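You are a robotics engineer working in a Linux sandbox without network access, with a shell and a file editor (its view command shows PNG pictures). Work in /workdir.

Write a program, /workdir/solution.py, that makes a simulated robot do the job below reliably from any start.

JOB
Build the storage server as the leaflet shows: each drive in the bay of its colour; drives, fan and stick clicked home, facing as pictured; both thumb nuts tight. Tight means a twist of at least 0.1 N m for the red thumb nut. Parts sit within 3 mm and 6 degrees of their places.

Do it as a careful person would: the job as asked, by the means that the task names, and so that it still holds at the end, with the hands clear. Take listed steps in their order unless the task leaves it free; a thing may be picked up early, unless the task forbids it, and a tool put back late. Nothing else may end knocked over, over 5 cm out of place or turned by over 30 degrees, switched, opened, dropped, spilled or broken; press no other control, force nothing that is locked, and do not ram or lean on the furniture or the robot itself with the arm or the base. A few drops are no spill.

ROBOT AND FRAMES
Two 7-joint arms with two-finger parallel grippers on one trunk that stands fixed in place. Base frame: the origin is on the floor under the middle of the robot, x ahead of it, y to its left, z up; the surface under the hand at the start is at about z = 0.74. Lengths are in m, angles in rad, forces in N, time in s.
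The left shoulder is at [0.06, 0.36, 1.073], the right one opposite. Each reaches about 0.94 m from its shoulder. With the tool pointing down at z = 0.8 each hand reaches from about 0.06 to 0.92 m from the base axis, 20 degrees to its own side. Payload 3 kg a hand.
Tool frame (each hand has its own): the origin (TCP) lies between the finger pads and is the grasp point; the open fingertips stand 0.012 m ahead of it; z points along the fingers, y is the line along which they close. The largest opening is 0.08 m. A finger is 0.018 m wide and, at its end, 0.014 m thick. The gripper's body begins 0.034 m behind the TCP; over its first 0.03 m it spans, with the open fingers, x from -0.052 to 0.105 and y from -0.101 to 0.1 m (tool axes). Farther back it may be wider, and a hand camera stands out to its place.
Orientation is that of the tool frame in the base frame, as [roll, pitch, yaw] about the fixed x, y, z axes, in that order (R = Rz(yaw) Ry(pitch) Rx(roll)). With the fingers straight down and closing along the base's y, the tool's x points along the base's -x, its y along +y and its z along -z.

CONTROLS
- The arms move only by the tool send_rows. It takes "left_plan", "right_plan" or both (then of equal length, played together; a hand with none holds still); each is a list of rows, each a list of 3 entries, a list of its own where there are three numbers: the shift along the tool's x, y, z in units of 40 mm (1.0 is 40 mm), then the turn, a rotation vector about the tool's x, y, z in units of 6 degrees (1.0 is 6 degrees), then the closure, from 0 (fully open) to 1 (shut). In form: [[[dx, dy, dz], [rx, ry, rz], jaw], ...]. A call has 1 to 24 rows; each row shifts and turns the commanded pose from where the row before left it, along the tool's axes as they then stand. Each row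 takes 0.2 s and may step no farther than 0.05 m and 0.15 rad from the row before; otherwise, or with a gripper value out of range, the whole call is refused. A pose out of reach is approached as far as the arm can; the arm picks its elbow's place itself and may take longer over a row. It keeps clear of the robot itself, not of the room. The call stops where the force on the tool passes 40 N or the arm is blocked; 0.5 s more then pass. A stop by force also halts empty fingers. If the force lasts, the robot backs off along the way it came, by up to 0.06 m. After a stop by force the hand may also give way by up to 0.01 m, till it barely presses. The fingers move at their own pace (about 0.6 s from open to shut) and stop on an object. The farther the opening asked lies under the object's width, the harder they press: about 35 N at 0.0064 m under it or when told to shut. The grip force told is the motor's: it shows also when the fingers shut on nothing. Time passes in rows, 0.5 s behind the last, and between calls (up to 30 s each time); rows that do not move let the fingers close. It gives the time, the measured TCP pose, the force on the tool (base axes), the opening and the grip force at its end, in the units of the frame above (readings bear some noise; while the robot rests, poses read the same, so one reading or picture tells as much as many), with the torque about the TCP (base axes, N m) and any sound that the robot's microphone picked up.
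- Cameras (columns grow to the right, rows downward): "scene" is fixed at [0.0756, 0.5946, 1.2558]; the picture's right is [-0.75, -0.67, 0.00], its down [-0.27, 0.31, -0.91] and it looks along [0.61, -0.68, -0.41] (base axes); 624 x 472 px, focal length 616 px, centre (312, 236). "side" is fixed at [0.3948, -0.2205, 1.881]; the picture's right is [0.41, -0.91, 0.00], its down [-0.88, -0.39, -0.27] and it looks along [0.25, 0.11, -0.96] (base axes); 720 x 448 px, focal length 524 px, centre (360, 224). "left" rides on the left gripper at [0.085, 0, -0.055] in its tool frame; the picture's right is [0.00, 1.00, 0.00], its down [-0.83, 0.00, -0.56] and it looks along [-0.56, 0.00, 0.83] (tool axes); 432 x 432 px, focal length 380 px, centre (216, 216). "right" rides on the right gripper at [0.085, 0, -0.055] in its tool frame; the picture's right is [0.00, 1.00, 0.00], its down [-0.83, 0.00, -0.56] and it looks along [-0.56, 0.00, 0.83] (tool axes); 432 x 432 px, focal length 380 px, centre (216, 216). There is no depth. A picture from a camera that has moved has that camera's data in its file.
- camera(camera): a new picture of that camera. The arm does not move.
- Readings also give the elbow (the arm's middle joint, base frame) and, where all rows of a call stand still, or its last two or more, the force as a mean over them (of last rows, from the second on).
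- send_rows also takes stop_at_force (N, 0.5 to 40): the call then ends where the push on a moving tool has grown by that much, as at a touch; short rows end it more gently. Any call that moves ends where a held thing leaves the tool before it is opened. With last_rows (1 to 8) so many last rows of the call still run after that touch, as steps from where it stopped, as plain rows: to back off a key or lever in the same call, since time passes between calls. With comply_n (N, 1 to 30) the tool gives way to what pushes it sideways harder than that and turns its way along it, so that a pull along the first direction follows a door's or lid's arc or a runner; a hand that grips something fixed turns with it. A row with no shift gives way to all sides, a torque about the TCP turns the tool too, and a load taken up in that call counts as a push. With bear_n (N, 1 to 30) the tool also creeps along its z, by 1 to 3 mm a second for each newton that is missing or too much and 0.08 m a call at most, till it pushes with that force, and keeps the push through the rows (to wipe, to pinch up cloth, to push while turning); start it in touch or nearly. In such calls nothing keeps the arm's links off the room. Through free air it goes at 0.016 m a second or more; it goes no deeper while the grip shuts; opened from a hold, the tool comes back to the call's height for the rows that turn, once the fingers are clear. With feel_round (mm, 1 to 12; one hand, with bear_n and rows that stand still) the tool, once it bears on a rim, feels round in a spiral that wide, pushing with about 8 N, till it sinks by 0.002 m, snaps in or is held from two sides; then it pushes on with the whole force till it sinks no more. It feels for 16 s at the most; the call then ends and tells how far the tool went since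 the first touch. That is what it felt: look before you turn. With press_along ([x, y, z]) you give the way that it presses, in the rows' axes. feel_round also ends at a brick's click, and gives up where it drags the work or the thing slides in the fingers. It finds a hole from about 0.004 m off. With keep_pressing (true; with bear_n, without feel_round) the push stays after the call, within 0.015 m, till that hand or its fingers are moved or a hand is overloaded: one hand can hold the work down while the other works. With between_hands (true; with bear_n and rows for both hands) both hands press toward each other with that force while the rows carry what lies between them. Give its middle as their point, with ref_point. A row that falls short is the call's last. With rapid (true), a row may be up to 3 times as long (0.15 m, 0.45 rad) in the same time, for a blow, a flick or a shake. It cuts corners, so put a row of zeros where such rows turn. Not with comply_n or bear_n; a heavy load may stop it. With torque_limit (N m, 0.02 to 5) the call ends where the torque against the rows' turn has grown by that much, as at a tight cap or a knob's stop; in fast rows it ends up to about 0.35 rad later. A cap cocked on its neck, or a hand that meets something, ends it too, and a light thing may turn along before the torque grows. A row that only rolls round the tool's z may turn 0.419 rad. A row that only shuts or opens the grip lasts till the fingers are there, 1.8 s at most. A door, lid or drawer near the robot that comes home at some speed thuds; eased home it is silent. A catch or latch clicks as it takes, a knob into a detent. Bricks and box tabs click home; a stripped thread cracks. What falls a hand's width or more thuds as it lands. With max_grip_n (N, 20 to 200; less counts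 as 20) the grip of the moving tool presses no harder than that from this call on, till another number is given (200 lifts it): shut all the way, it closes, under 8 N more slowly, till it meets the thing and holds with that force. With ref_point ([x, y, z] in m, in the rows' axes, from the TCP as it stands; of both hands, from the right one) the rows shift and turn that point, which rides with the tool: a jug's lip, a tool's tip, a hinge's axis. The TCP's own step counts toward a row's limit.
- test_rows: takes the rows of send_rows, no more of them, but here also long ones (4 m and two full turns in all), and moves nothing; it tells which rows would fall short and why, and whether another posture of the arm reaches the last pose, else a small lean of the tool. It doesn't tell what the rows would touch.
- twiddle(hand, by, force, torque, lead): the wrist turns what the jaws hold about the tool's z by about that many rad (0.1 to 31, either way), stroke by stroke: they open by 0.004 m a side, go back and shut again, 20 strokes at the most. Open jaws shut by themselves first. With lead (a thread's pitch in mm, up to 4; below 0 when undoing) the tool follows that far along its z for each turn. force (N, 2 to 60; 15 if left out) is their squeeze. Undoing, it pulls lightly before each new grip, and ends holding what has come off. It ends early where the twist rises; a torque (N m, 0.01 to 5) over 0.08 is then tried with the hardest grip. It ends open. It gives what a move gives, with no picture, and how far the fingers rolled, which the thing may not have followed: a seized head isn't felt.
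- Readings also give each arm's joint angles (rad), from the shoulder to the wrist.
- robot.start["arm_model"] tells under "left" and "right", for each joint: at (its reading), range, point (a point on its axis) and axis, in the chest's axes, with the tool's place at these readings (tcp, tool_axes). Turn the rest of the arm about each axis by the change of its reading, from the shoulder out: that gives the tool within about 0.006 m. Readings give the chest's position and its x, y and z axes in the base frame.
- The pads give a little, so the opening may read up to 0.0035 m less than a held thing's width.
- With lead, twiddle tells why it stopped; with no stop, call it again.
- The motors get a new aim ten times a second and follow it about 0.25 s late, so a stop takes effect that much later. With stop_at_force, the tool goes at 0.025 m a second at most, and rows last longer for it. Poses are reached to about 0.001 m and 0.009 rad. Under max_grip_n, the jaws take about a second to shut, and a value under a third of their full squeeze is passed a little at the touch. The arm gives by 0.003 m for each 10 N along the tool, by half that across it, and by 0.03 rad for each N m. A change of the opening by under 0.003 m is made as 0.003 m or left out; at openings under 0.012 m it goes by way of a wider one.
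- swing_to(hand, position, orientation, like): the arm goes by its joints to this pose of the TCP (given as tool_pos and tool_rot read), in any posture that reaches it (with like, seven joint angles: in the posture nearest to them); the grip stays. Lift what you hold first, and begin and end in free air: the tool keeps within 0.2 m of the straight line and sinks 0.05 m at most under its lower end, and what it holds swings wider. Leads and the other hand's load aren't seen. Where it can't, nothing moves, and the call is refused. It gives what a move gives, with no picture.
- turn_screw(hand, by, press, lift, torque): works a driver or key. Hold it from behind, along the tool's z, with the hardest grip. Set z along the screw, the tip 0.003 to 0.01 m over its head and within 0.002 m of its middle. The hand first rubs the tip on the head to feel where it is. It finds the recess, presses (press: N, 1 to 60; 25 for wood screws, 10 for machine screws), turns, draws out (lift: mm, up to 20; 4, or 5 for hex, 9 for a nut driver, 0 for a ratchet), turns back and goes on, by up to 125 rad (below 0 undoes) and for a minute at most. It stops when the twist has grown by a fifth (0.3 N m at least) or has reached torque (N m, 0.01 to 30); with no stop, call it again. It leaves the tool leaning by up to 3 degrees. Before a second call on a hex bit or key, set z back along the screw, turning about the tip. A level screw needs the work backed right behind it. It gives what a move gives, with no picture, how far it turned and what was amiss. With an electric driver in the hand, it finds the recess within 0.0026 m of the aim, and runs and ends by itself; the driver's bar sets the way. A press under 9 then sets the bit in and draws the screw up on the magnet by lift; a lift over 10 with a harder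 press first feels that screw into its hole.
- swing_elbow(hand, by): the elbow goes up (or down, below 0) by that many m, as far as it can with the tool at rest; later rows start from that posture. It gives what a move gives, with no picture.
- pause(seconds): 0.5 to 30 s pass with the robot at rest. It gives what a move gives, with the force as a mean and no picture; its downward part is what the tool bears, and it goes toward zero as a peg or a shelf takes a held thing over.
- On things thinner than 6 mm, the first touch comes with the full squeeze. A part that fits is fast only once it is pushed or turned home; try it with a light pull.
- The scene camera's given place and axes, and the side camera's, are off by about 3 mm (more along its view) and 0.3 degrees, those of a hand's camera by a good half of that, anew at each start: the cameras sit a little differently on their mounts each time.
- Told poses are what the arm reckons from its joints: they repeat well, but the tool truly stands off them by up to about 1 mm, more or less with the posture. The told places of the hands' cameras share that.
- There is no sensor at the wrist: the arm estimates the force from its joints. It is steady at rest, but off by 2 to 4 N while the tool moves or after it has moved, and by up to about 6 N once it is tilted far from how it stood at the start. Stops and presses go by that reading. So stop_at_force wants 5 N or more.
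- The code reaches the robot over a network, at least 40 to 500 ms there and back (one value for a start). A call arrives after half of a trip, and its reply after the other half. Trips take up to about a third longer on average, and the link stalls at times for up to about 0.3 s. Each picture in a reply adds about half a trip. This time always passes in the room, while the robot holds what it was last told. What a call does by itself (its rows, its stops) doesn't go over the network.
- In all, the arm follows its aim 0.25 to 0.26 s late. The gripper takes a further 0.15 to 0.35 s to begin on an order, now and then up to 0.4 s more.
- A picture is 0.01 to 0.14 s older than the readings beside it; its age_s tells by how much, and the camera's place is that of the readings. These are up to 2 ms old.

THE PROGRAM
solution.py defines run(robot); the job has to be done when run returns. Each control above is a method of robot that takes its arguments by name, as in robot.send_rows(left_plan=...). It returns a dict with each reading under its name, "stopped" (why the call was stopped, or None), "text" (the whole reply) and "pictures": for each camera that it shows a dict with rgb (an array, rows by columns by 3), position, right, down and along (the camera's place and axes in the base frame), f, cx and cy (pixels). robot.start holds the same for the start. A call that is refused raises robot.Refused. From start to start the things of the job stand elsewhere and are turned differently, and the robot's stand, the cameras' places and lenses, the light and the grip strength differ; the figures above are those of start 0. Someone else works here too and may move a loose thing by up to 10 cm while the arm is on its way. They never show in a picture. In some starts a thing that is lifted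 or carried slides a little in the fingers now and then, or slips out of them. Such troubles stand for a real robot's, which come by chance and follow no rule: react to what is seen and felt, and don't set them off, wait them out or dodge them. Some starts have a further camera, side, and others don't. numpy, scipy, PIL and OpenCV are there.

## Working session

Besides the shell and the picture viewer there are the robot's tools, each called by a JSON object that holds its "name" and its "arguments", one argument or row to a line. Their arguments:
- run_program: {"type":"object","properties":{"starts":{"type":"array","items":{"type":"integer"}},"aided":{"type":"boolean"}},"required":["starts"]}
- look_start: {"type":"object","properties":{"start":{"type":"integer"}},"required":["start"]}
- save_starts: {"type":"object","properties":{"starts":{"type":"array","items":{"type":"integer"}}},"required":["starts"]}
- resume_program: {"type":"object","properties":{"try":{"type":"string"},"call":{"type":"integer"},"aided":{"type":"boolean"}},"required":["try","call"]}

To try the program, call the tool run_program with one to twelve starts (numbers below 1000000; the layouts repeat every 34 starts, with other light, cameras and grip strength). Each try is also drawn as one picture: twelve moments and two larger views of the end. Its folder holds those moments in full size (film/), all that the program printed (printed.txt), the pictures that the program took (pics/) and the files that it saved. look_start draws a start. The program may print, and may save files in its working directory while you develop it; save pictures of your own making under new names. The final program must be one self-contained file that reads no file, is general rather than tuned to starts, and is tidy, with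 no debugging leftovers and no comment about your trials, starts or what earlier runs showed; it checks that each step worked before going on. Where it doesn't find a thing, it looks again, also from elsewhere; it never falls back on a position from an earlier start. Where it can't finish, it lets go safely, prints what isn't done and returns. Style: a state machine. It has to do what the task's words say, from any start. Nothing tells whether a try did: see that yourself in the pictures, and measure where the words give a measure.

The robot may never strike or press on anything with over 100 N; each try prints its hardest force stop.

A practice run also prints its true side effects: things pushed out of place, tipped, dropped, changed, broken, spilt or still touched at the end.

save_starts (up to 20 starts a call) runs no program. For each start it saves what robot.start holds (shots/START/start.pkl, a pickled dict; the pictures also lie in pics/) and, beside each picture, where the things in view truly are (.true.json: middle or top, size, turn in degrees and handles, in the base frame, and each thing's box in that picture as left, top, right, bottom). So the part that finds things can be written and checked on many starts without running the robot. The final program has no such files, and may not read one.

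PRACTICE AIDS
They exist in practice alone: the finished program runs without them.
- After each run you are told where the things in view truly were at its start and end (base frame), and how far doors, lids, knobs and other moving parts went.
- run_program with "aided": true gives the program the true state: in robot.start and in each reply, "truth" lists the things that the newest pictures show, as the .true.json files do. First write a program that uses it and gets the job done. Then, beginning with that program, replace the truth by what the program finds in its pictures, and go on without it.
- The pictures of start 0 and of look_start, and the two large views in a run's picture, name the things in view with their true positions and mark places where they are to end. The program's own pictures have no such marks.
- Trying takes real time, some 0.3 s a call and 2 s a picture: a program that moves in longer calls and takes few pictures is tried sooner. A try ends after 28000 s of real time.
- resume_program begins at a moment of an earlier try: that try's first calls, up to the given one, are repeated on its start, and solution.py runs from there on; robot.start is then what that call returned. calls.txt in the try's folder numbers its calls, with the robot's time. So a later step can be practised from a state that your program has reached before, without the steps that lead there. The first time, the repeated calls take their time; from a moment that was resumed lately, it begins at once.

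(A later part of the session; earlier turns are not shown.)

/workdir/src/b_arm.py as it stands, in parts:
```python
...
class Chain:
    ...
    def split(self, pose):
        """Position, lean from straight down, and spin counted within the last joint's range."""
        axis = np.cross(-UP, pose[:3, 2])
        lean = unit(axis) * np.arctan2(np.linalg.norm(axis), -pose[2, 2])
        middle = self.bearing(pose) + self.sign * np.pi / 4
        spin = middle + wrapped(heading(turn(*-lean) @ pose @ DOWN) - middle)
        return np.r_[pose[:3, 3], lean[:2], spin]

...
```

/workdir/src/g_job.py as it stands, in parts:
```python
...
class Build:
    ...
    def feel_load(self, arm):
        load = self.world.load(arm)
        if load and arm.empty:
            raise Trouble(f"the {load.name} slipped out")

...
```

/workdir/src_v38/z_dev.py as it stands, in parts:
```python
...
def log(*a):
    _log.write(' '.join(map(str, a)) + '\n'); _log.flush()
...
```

View /workdir/tmp/a.png

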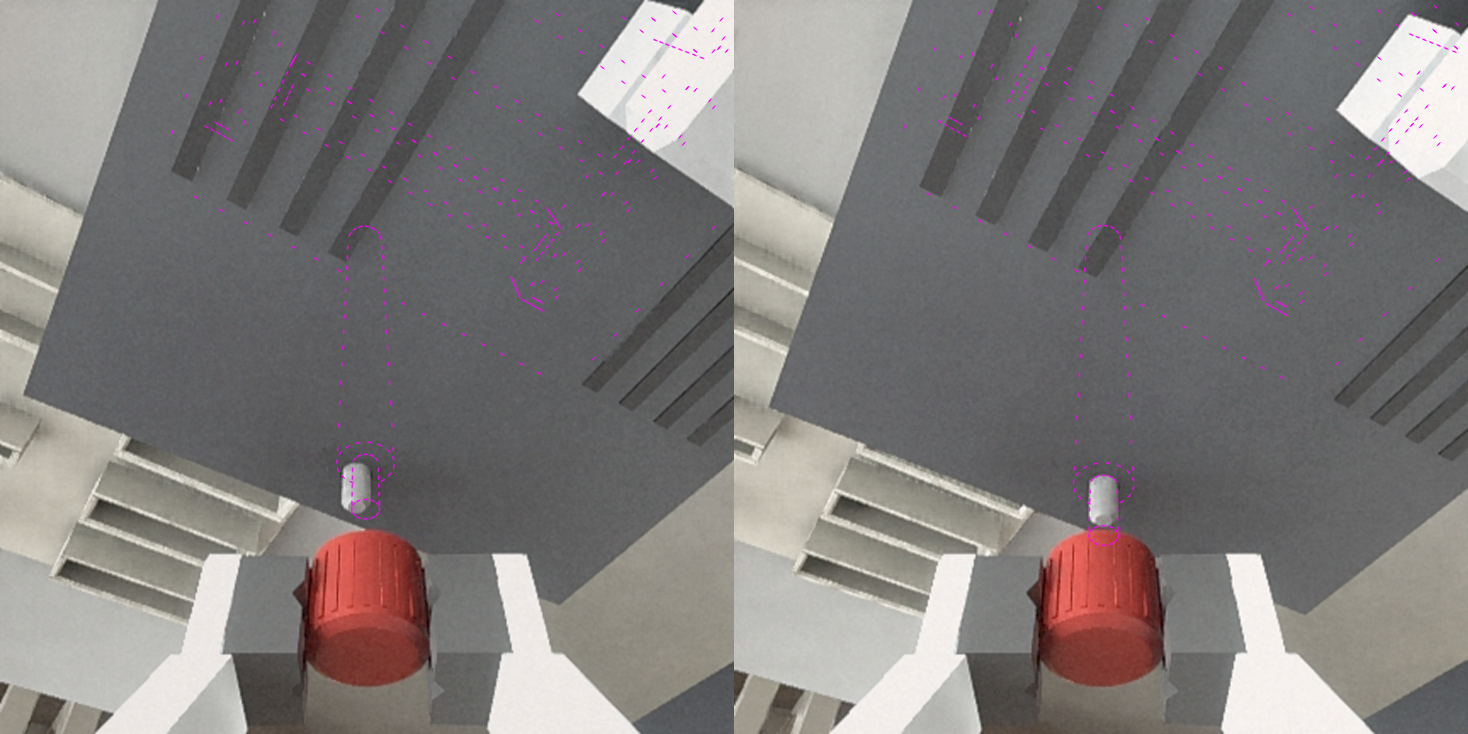

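```bash
cd /workdir && sed -n 1,207p src/c_see.py
```

```text
# ---------------------------------------------------------------- seeing

HUES = {"red": (0, 11), "orange": (24, 11), "yellow": (48, 13), "green": (138, 35), "blue": (214, 22), "purple": (264, 22)}
COLOURS = (*HUES, "dark", "grey", "light", "beige", "any")
RANDOM = np.random.default_rng(0)


def soft(value):
    return 0.5 + 0.5 * np.tanh(value)


def sample(image, pixels):
    """The image's values at these pixel places, of any leading shape."""
    flat = np.float32(pixels).reshape(-1, 2)
    grid = np.resize(flat, (len(flat) // 1024 + 1, 1024, 2))
    values = cv2.remap(image, grid, None, cv2.INTER_LINEAR, borderMode=cv2.BORDER_REPLICATE)
    return values.reshape(-1, *image.shape[2:])[:len(flat)].reshape(*pixels.shape[:-1], *image.shape[2:])


def line_field(image, floor):
    """For each pixel a complex number that grows with an edge's contrast, up to 1, and turns twice as fast as the edge."""
    slope = cv2.Scharr(image, -1, 1, 0, scale=1 / 32) + 1j * cv2.Scharr(image, -1, 0, 1, scale=1 / 32)
    return -(slope ** 2).sum(2) / ((np.abs(slope) ** 2).sum(2) + floor ** 2)


def camera_pose(picture):
    axes = np.transpose([picture["right"], picture["down"], picture["along"]])
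    return frame(picture["position"], Rotation.from_matrix(axes).as_matrix())


class View:
    """A picture with its camera, its colour maps, its gradients and what blocks its sight."""

    def __init__(self, picture, camera, blockers):
        self.camera, self.focal = camera, picture["f"]
        self.centre = np.array([picture["cx"], picture["cy"]]) - 0.5
        self.blockers = blockers
        rgb = cv2.GaussianBlur(np.float32(picture["rgb"]), (0, 0), 0.7) + 4
        self.size = np.array(rgb.shape[1::-1])
        plain = rgb[(np.ptp(rgb, axis=2) < 0.3 * rgb.max(2)) & (rgb.max(2) >= np.percentile(rgb.max(2), 35))]
        if len(plain):
            rgb /= np.median(plain / plain.mean(1, keepdims=True), axis=0) * np.median(plain)
        self.colours = self.colour_maps(rgb)
        self.root = np.sqrt(rgb)
        self.slopes = [cv2.Scharr(self.root, -1, *order, scale=1 / 32) for order in ((1, 0), (0, 1))]

    @property
    def eye(self):
        return self.camera[:3, 3]

    @staticmethod
    def colour_maps(rgb):
        hue, saturation, value = cv2.split(cv2.cvtColor(rgb, cv2.COLOR_RGB2HSV))
        vivid = soft((saturation - 0.33) / 0.07) * soft((value - 0.22) / 0.06)
        maps = [vivid * soft((width - np.abs((hue - middle + 180) % 360 - 180)) / 4) for middle, width in HUES.values()]
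        dark, grey = soft((0.6 - value) / 0.12), soft((0.76 - value) / 0.06)
        red, green, blue = cv2.split(cv2.GaussianBlur(rgb, (0, 0), 1.0))
        warm, light = soft(((red + green) / (2 * blue) - 1.045) / 0.035), (1 - vivid) * (1 - dark)
        return np.dstack([*maps, (1 - vivid) * dark, (1 - vivid) * grey, light, light * warm, np.ones_like(dark)])

    def project(self, points):
        local = (points - self.eye) @ self.camera[:3, :3]
        depth = np.maximum(local[..., 2], 1e-3)
        return self.centre + self.focal * local[..., :2] / depth[..., None], depth

    def rays(self, pixels):
        return np.c_[(pixels - self.centre) / self.focal, np.ones(len(pixels))] @ self.camera[:3, :3].T

    def frames(self, pixels, margin=3):
        return ((pixels > margin) & (pixels < self.size - 1 - margin)).all(-1)

    def colour_at(self, pixels, colours):
        column, row = np.moveaxis(np.clip(np.rint(pixels), 0, self.size - 1).astype(int), -1, 0)
        return self.colours[row, column, colours]

    def open_depth(self, others):
        """How far the sight is free, for every fourth pixel."""
        columns, rows = np.meshgrid(*(np.arange(0, size + 4, 4) for size in self.size))
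        rays = self.rays(np.c_[columns.ravel(), rows.ravel()])
        return Boxes.joined([self.blockers, others.grown(3 * MM)]).hit(self.eye, rays).reshape(rows.shape)

    def reaches(self, pixels, depth, free):
        """Which places lie in the picture, within its free depth."""
        column, row = np.moveaxis(np.rint(np.clip(pixels, 0, self.size) / 4).astype(int), -1, 0)
        return self.frames(pixels) & (free[row, column] > depth - 2 * MM)

    def shows(self, points, normals, blockers):
        """Which surface points lie in the picture, face the camera and are not hidden."""
        shown = self.frames(self.project(points)[0]) & ((unit(self.eye - points) * normals).sum(1) > 0.06)
        shown[shown] = Boxes.joined([self.blockers, blockers]).hit(self.eye, points[shown] - self.eye) > 1
        return shown


class Shape:
    """A thing's model in its own frame, built from parts given in mm."""

    def __init__(self, colour="any", lean=0.15 * DEG):
        self.colour, self.lean = colour, lean
        self.solid, self.opaque = Boxes(), Boxes()
        self.edges, self.spots = np.zeros((0, 11)), np.zeros((0, 7))

    def middle(self, pose):
        """A level frame in the middle of the thing."""
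        corners = self.solid.corners().reshape(-1, 3)
        return frame(place(pose, (corners.min(0) + corners.max(0)) / 2))

    def doubt(self, distance, askew=False):
        """The spread for a thing at rest whose place is known to about this distance."""
        size, lean = np.linalg.norm(self.solid.corners()[..., :2], axis=2).max(), 7 * DEG if askew else self.lean
        return [distance, distance, min(0.02 * size, 1.2 * MM) + lean * size, lean, lean, min(distance / size, 0.2)]

    def upper_spots(self, pose):
        """A choice of the coloured spots that do not face down in this pose, in the base frame."""
        spots = np.c_[place(pose, self.spots[:, :3]), self.spots[:, 3:6] @ pose[:3, :3].T, self.spots[:, 6]]
        spots = spots[(spots[:, 5] > -0.1) & (self.opaque.distance(self.spots[:, :3]) > 0)]
        kinds = [spots[spots[:, 6] == kind] for kind in np.unique(spots[:, 6])]
        return np.concatenate([kind[np.argsort(np.arange(len(kind)) * 0.618 % 1 - 0.6 * kind[:, 5])[:30]]
                               for kind in kinds if len(kinds) == 1 or COLOURS[int(kind[0, 6])] != "any"])

    def add_edges(self, points, tangents, normal, colour, girth=0.0):
        """Edge points whose colour lies to the left of the tangent, seen from outside."""
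        ways = [np.broadcast_to(way, points.shape) for way in (tangents, normal)]
        rest = np.tile([COLOURS.index(colour), girth * MM], (len(points), 1))
        self.edges = np.r_[self.edges, np.hstack([points * MM, *ways, rest])]

    def add_spots(self, points, normal, colour):
        self.spots = np.r_[self.spots, np.c_[points * MM, np.tile([*normal, COLOURS.index(colour)], (len(points), 1))]]

    def line(self, start, end, normal, colour, girth=0.0, trim=0.5):
        way = np.subtract(end, start, dtype=float)
        length = np.linalg.norm(way)
        if length > 2 * trim + 2:
            count = int(1.3 * np.sqrt(length)) + 1
            along = trim + (np.arange(count) + 0.5) / count * (length - 2 * trim)
            self.add_edges(start + along[:, None] * way / length, way / length, normal, colour, girth)

    def quad(self, corners, normal, colour, trim=0.5):
        corners = np.array(corners, float)
        if np.cross(corners[1] - corners[0], corners[3] - corners[0]) @ normal < 0:
            corners = corners[::-1]
        for start, end in zip(corners, np.roll(corners, -1, 0)):
            self.line(start, end, normal, colour, trim=trim)
        a, b = corners[1] - corners[0], corners[3] - corners[0]
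        counts = [int(np.sqrt(np.linalg.norm(side)) / 1.8) + 1 for side in (a, b)]
        self.add_spots(np.array([corners[0] + (i + 0.5) / counts[0] * a + (j + 0.5) / counts[1] * b
                                 for i, j in np.ndindex(*counts)]), normal, colour)

    def face(self, spans, axis, sign, colour, trim=0.5):
        """The face of the box with these spans that looks along an axis."""
        u, v = (axis + 1) % 3, (axis + 2) % 3
        corners = np.full((4, 3), float(spans[axis][int(sign > 0)]))
        corners[:, u], corners[:, v] = np.take(spans[u], [0, 1, 1, 0]), np.take(spans[v], [0, 0, 1, 1])
        self.quad(corners, sign * np.eye(3)[axis], colour, trim)

    def block(self, spans, inset=0.0):
        """Room that the thing takes; less the inset, it also hides what lies behind."""
        self.solid = Boxes.joined([self.solid, Boxes.spanning(spans)])
        if inset is not None:
            self.opaque = Boxes.joined([self.opaque, Boxes.spanning(spans).grown(-(0.1 + np.array(inset)) * MM)])

    def box(self, x, y, z, colour, trim=0.5, bevel=0.0, clear=False):
        self.block((x, y, z), None if clear else bevel * 0.7)
        outer = np.array([x, y, z], float)
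        inner = outer + [bevel, -bevel]
        for axis, sign in itertools.product(range(3), (-1, 1)):
            self.face(np.where(np.arange(3)[:, None] == axis, outer, inner), axis, sign, colour, trim)
        for axis, signs in itertools.product(range(3) if bevel else (), itertools.product((-1, 1), repeat=2)):
            a, b = (sign * np.eye(3)[(axis + k) % 3] for k, sign in zip((1, 2), signs))
            middle, half = inner.mean(1), np.ptp(inner, axis=1) / 2
            ends = [middle + (a + b + sign * np.eye(3)[axis]) * half for sign in (-1, 1)]
            self.quad([ends[0] + bevel * a, ends[1] + bevel * a, ends[1] + bevel * b, ends[0] + bevel * b], unit(a + b), colour)

    def pocket(self, x, y, half, z, wall, colour, mouth):
        """A walled slot round the place x, y."""
        self.box((x - half[0], x + half[0]), (y - half[1], y + half[1]), z, colour)
        self.face([(x - half[0] + wall, x + half[0] - wall), (y - half[1] + wall, y + half[1] - wall), z], 2, 1, mouth)

    def disc(self, centre, radius, colour, axis=2, sign=1, rim=False):
        normal, u = sign * np.eye(3)[axis], np.eye(3)[(axis + 1) % 3]
        angles = np.linspace(0, 2 * np.pi, 4 * int(1.6 * np.sqrt(radius)) + 4, endpoint=False)[:, None]
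        outward = np.cos(angles) * u + np.sin(angles) * np.cross(normal, u)
        self.add_edges(centre + radius * outward, np.cross(normal, outward), normal, colour)
        self.add_spots(centre + 0.55 * radius * outward[::2], normal, colour)
        if rim:
            self.add_edges(centre + radius * outward, np.cross(outward, normal), outward, colour)

    def cylinder(self, x, y, z, radius, colour):
        self.block(((x - radius, x + radius), (y - radius, y + radius), z), (0.32 * radius, 0.32 * radius, 0))
        for sign in (-1, 1):
            self.disc((x, y, z[sign > 0]), radius, colour, sign=sign, rim=sign < 0)
            self.line((x, y, z[sign > 0]), (x, y, z[sign < 0]), (0, 0, 0), colour, girth=radius)


def edges_in_sight(shape, pose, view, others):
    """The points, tangents and colours of those edges that the view shows."""
    edges = shape.edges
    points, tangents, normals = place(pose, edges[:, :3]), edges[:, 3:6] @ pose[:3, :3].T, edges[:, 6:9] @ pose[:3, :3].T
    to_eye = unit(view.eye - points)
    normals = np.where(edges[:, 10:] > 0, to_eye, normals)
    points = points + edges[:, 10:] * unit(np.cross(tangents, to_eye))
    shown = view.shows(points, normals, Boxes.joined([others, shape.opaque.at(pose)]))
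    shown &= np.linalg.norm(np.cross(tangents, to_eye), axis=1) > 0.15
    return points[shown], tangents[shown], edges[shown, 9].astype(int)
```

```bash
cd /workdir && cat > tmp/n1.py <<'E'
import glob,re,numpy as np
out=[]
for f in sorted(glob.glob('runs/03[5-9]*/log.txt')):
    L=open(f).read().split('\n')
    for i,l in enumerate(L):
        if l.startswith('INSERT thumb') or l.startswith('INSERT boot'):
            g=[x for x in L[i-4:i] if 'gauge' in x]; c=[x for x in L[i-4:i] if 'refine' in x]
            pz=lambda s: float(re.search(r'p\[\s*(\S+)\s+(\S+)\s+(\S+?)\s*\]',s).group(3))
            prev=[x for x in L[i-6:i] if re.search(r' p\[',x)]
            if not g or not c or not prev: continue
            nz=float(re.search(r',([-\d.]+) h',g[-1]).group(1)); cz=float(re.search(r',([-\d.]+) h',c[-1]).group(1))
            off=pz(prev[-1])-nz
            rows=[]
            for x in L[i+1:i+5]:
                if not x.startswith('   #'): break
                rows.append(f"{pz(x)-off:.1f}{'f' if 'feel' in x else ''}{'!' if 'snap' in x else ''}")
            out.append((l[7:11],f[5:18],cz,rows))
for k in ('thum','boot'):
    print(k)
    print('; '.join(f"{o[2]:.1f}:{'/'.join(o[3][:3 if k=='boot' else 2])}" for o in out if o[0]==k))
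E
python tmp/n1.py
```

```text
thum
6.1:144.4; 3.5:144.1; 0.2:140.8; 1.9:140.5; 1.2:140.3; 1.5:144.1/140.7f; 1.4:140.9; 2.2:144.1/139.7f; 5.1:144.1; 1.5:141.4; 6.1:143.7; 4.8:141.5; 9.4:144.4; 1.3:140.8; 1.4:141.2; 1.6:140.9; -0.3:139.9; 1.4:141.2; 0.9:141.1; 0.3:140.8; 0.7:141.2; 0.8:140.7; 0.9:141.1; 1.2:144.3/140.8f; 1.9:144.2; 0.6:141.3; 0.8:141.2; -0.0:140.9; 1.4:140.8; 0.4:140.9; -0.3:141.4; -0.1:141.2; 0.8:140.9; 1.2:141.0; -0.1:141.0; 1.4:143.4/140.4f; 0.0:140.7; 0.6:141.1; 1.1:144.7/141.9f; 0.9:143.8/140.2f; -0.6:141.6; 0.1:132.2; -0.3:141.0; 0.7:144.0/140.3f; -3.1:144.1/140.9f; 0.9:141.3; 1.3:141.1; 0.8:143.4/140.8f; 1.4:143.8/140.8f; 1.0:140.7; 2.1:144.2; 1.5:141.4; 0.3:141.2; 1.2:141.2; 0.2:144.0/140.5f
boot
4.5:33.5/28.1!/28.1; 4.4:34.7/32.5/32.4; 8.3:37.2/32.5/32.5; 0.5:34.4/31.4f/27.4!; 1.1:33.5/28.2!/28.2; 0.2:32.9/28.0!/28.0; 0.4:34.5/30.7f/27.2!; 0.4:35.7/32.9f/27.9!; 0.9:35.4/31.4f/27.0!; 0.2:32.8/27.7!/27.7; 0.6:33.6/32.0f/27.3!; 0.5:33.1/28.3!/28.2; 0.2:33.9/32.9f/28.4!; 0.7:32.0/27.4!/27.4; 0.4:37.1/31.5f/24.3!; 0.5:38.0/27.3f/26.8; 1.0:27.0/25.2/25.1; 0.6:37.8/30.9f/29.3; 0.1:32.6/27.4!/27.0; 0.7:33.2/32.4f/27.9!; 0.9:33.9/32.9f; 0.9:36.8/31.6f/27.6!
```

```bash
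cd /workdir && cat h5.py; cat slips.py | head -30; cat ed.py mk.py
```

```text
import zlib
ODDS = dict(drive=0.3, filter=0.7, fan=0.3, panel=0.12, lid=0.3, nut=0.2, stick=0.4)
_rng = [None]; _due = [None]; _had = set()
_pk = Build.pick
def _pick(self):
    if _rng[0] is None: _rng[0] = np.random.default_rng(zlib.crc32(np.asarray(self.link.robot.start['left_tool_pos']).tobytes()) + 1)
    r = _pk(self); th = self.thing; _due[0] = None
    if th.carrier is not None and self.plan.final and not self.plan.first.grip.snug and id(th) not in _had:
        _had.add(id(th))
        if _rng[0].random() < ODDS[th.name.split()[-1]] and not th.fallen: _due[0] = (self.link.readings['t'] + _rng[0].uniform(1, 7.5), th)
    return r
Build.pick = _pick
_send = Arm.send
def _snd(self, steps, **o):
    due = _due[0]
    if due and due[1].carrier is self:
        k = max(int((due[0] - self.link.readings['t']) / 0.2), 0)
        if k < len(steps):
            _due[0] = None; op = self.opening
            if k: _send(self, steps[:k], **o)
            log('DROP', due[1].name, _p(due[1].pose))
            self.opening = min(self.width + 0.008, 0.08); _send(self, steps[k:k + 2] + [np.eye(4)] * 6)
            self.opening = op; r = dict(_send(self, [np.eye(4)] * 3)); r['stopped'] = 'it slipped'
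            return r
    return _send(self, steps, **o)
Arm.send = _snd
import glob,re,sys,collections
carries=collections.Counter(); starts=0
for f in sorted(glob.glob(f'runs/{sys.argv[1]}_*/log.txt')):
    thing=state='-'; t0=None; L=open(f).read().split('\n'); starts+=1; last=-99
    for i,l in enumerate(L):
        m=re.match(r'([A-Z_]{4,}) (.*)',l)
        if m and m.group(1)!='TROUBLE': thing,state=m.group(2),m.group(1)
        m=re.match(r'   #(\d+) t(\d+) (\w) (\S+) (.*?)p\[(.*?)\].*gap([\d.]+)/(\d+)',l)
        if not m: continue
        if "'stop_at_force': 25" in l and state=='PICK': t0=int(m.group(2))-2.5; carries[thing.split()[-1]]+=1
        if ('left the tool' in l or (i+1<len(L) and 'TROUBLE' in L[i+1] and 'slipped' in L[i+1])) and i>last+3:
            last=i; print(f[5:8],f.split('start')[1][:-8],thing,state,'#'+m.group(1),'dt',t0 and int(m.group(2))-t0,'p',' '.join(str(round(float(x))) for x in m.group(6).split()),'built' if any('done=12' in x for x in L) else '')
print(starts,dict(carries))
"""tiny exact-replace helper"""
def ed(name,*pairs):
    import glob
    p=glob.glob(f'/workdir/src/{name}_*.py')[0]; s=open(p).read()
    for a,b in zip(pairs[::2],pairs[1::2]):
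        assert s.count(a)==1,(s.count(a),a)
        s=s.replace(a,b)
    open(p,'w').write(s)
def cut(name,start,end,new):
    import glob
    p=glob.glob(f'/workdir/src/{name}_*.py')[0]; s=open(p).read()
    assert s.count(start)==1,(s.count(start),start)
    i=s.index(start); j=s.index(end,i+len(start)) if end else len(s)
    open(p,'w').write(s[:i]+new+s[j:])
"""mk.py [final] [stop=EXPR] [resume=DIR:N] [hook=FILE]"""
import sys,glob,pickle
a=dict(x.split('=',1) if '=' in x else (x,1) for x in sys.argv[1:])
src=''.join(open(f).read() for f in sorted(glob.glob('/workdir/src/[a-y]_*.py')))
if 'final' not in a:
    src+=open('/workdir/src/z_dev.py').read()
    src+=f"STOP = {'lambda b, s: '+a['stop'] if 'stop' in a else None}\n"
    src+=f"CAP = {a.get('cap',800)}\n"
    r=None
    if 'resume' in a:
        d,n=a['resume'].split(':'); r=pickle.load(open(f'/workdir/runs/{d}/s{int(n):03d}.pkl','rb')); r['n']=int(n)
        r=pickle.dumps(r)
    src+=f"RESUME = {r!r}\n"
    if 'hook' in a: src+=open(a['hook']).read()
compile(src,'s','exec'); open('/workdir/solution.py','w').write(src); print(len(src.split('\n')),'lines')
```

```bash
cd /workdir && for r in runs/03[0-9]*; do grep -h "left the tool" -B0 -A1 $r/log.txt 2>/dev/null | grep TROUBLE | sed "s/TROUBLE the //; s/ slipped out//" | tr '\n' ',' | sed "s|^|${r#runs/}: |; s/$/\n/"; done | grep -v '^$' | tr '\n' ' '
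```

```text
030_start40: left hand could not rise: stopped in row 10 (left hand): the held thing left the tool; the commanded pose is now the measured one,left hand could not rise: stopped in row 14 (left hand): the held thing left the tool; the commanded pose is now the measured one, 030_start46: left hand could not rise: stopped in row 10 (left hand): the held thing left the tool; the commanded pose is now the measured one, 030_start58: left hand could not rise: stopped in row 6 (left hand): the held thing left the tool; the commanded pose is now the measured one, 033_start83: thumb nut, 033_start89: right hand did not arrive: stopped in row 17 (right hand): the held thing left the tool; the commanded pose is now the measured one, 033_start90: right hand did not arrive: stopped in row 10 (right hand): the held thing left the tool; the commanded pose is now the measured one, 033_start91: right hand did not arrive: stopped in row 6 (right hand): the held thing left the tool; the commanded pose is now the measured one, 035_start129: red drive, 035_start93: lid, 037_start1023: left hand did not arrive: stopped in row 13 (left hand): the held thing left the tool; the commanded pose is now the measured one, 037_start1025: green drive, 037_start1026: thumb nut, 037_start1047: dust filter, 038_start1061: boot stick, 038_start1070: blue drive, 038_start1072: left hand did not arrive: stopped in row 12 (left hand): the held thing left the tool; the commanded pose is now the measured one,green drive, 039_start1078: fan, 039_start1081: thumb nut,yellow drive,dust filter,dust filter, 039_start1082: boot stick, 
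```

```bash
cd /workdir && python slips.py '0[23]*'; ls runs | sed 's/_.*//' | uniq -c | tail -20 | tr '\n' ' '
```

```text
030 40 dust filter PICK #169 dt 127.5 p 749 295 189 
030 40 boot stick PICK #331 dt 891.5 p 709 354 208 
030 46 blue drive PICK #55 dt None p 610 258 184 
030 58 dust filter PICK #139 dt 132.5 p 701 246 126 built
033 83 thumb nut PLACE #58 dt 78.5 p 552 269 130 
033 89 thumb nut PLACE #93 dt None p 814 -259 191 
033 90 thumb nut PLACE #332 dt 901.5 p 627 -353 228 
033 91 thumb nut PLACE #34 dt None p 750 -361 188 
035 129 red drive CARRY #162 dt 5.5 p 610 161 260 
035 93 lid CARRY #320 dt 5.5 p 858 -404 147 
037 1023 blue drive CARRY #96 dt 9.5 p 616 -107 260 
037 1025 green drive CARRY #71 dt 5.5 p 659 64 209 
037 1026 thumb nut CARRY #284 dt 7.5 p 715 36 128 
037 1047 dust filter CARRY #215 dt 5.5 p 701 196 202 built
038 1061 boot stick CARRY #322 dt 9.5 p 535 13 69 
038 1062 yellow drive (609.8,354.3,43.6 h-90.3 l0.1) DROP #107 dt 7.5 p 610 354 143 
038 1062 red drive (620.1,66.8,80.5 h-91.5 l0.0) DROP #153 dt 16.5 p 620 68 155 
038 1063 blue drive (661.3,179.6,175.1 h-89.8 l0.4) DROP #50 dt 10.5 p 661 124 260 
038 1064 fan (785.7,-81.0,140.2 h90.1 l0.2) DROP #168 dt 9.5 p 759 -81 258 
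038 1064 dust filter (724.5,247.7,176.6 h-90.1 l1.4) DROP #265 dt 9.5 p 675 200 266 
038 1065 dust filter (617.1,59.6,174.3 h-89.3 l0.0) DROP #197 dt 13.5 p 640 60 265 built
038 1065 lid (842.5,-426.1,174.6 h-179.5 l0.2) DROP #291 dt 9.5 p 829 -401 198 built
038 1065 boot stick (561.6,215.8,32.0 h-89.8 l0.4) DROP #383 dt 10.5 p 537 200 67 built
038 1066 yellow drive (612.1,275.5,176.1 h-89.3 l0.7) DROP #85 dt 11.5 p 612 218 262 
038 1067 dust filter (669.9,101.3,175.6 h-90.0 l0.9) DROP #183 dt 11.5 p 620 54 265 
038 1070 blue drive CARRY #62 dt 5.5 p 660 209 213 
038 1070 yellow drive (664.5,53.8,175.2 h-87.3 l0.3) DROP #159 dt 13.5 p 666 -5 261 
038 1072 fan CARRY #37 dt 42.5 p 754 298 243 
038 1072 green drive CARRY #113 dt 5.5 p 660 65 198 
038 1073 yellow drive (613.3,-61.4,175.2 h-91.3 l0.0) DROP #112 dt 14.5 p 615 -61 261 
039 1078 fan CARRY #133 dt 5.5 p 725 -162 110 
039 1081 thumb nut CARRY #67 dt 7.5 p 680 -241 83 
039 1081 yellow drive CARRY #179 dt 10.5 p 698 157 179 
039 1081 dust filter CARRY #311 dt 4.5 p 694 168 144 
039 1081 dust filter CARRY #335 dt 7.5 p 682 93 164 
039 1082 boot stick CARRY #377 dt 13.5 p 701 28 204 
86 {'fan': 170, 'nut': 149, 'drive': 171, 'filter': 38, 'panel': 64, 'lid': 32, 'stick': 25}
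      1 020       1 021       1 022       1 023       1 024       1 025       1 026       1 027       1 028       1 029       4 030       1 031       1 032      12 033       6 034      12 035       4 036      12 037      12 038      12 039 
```

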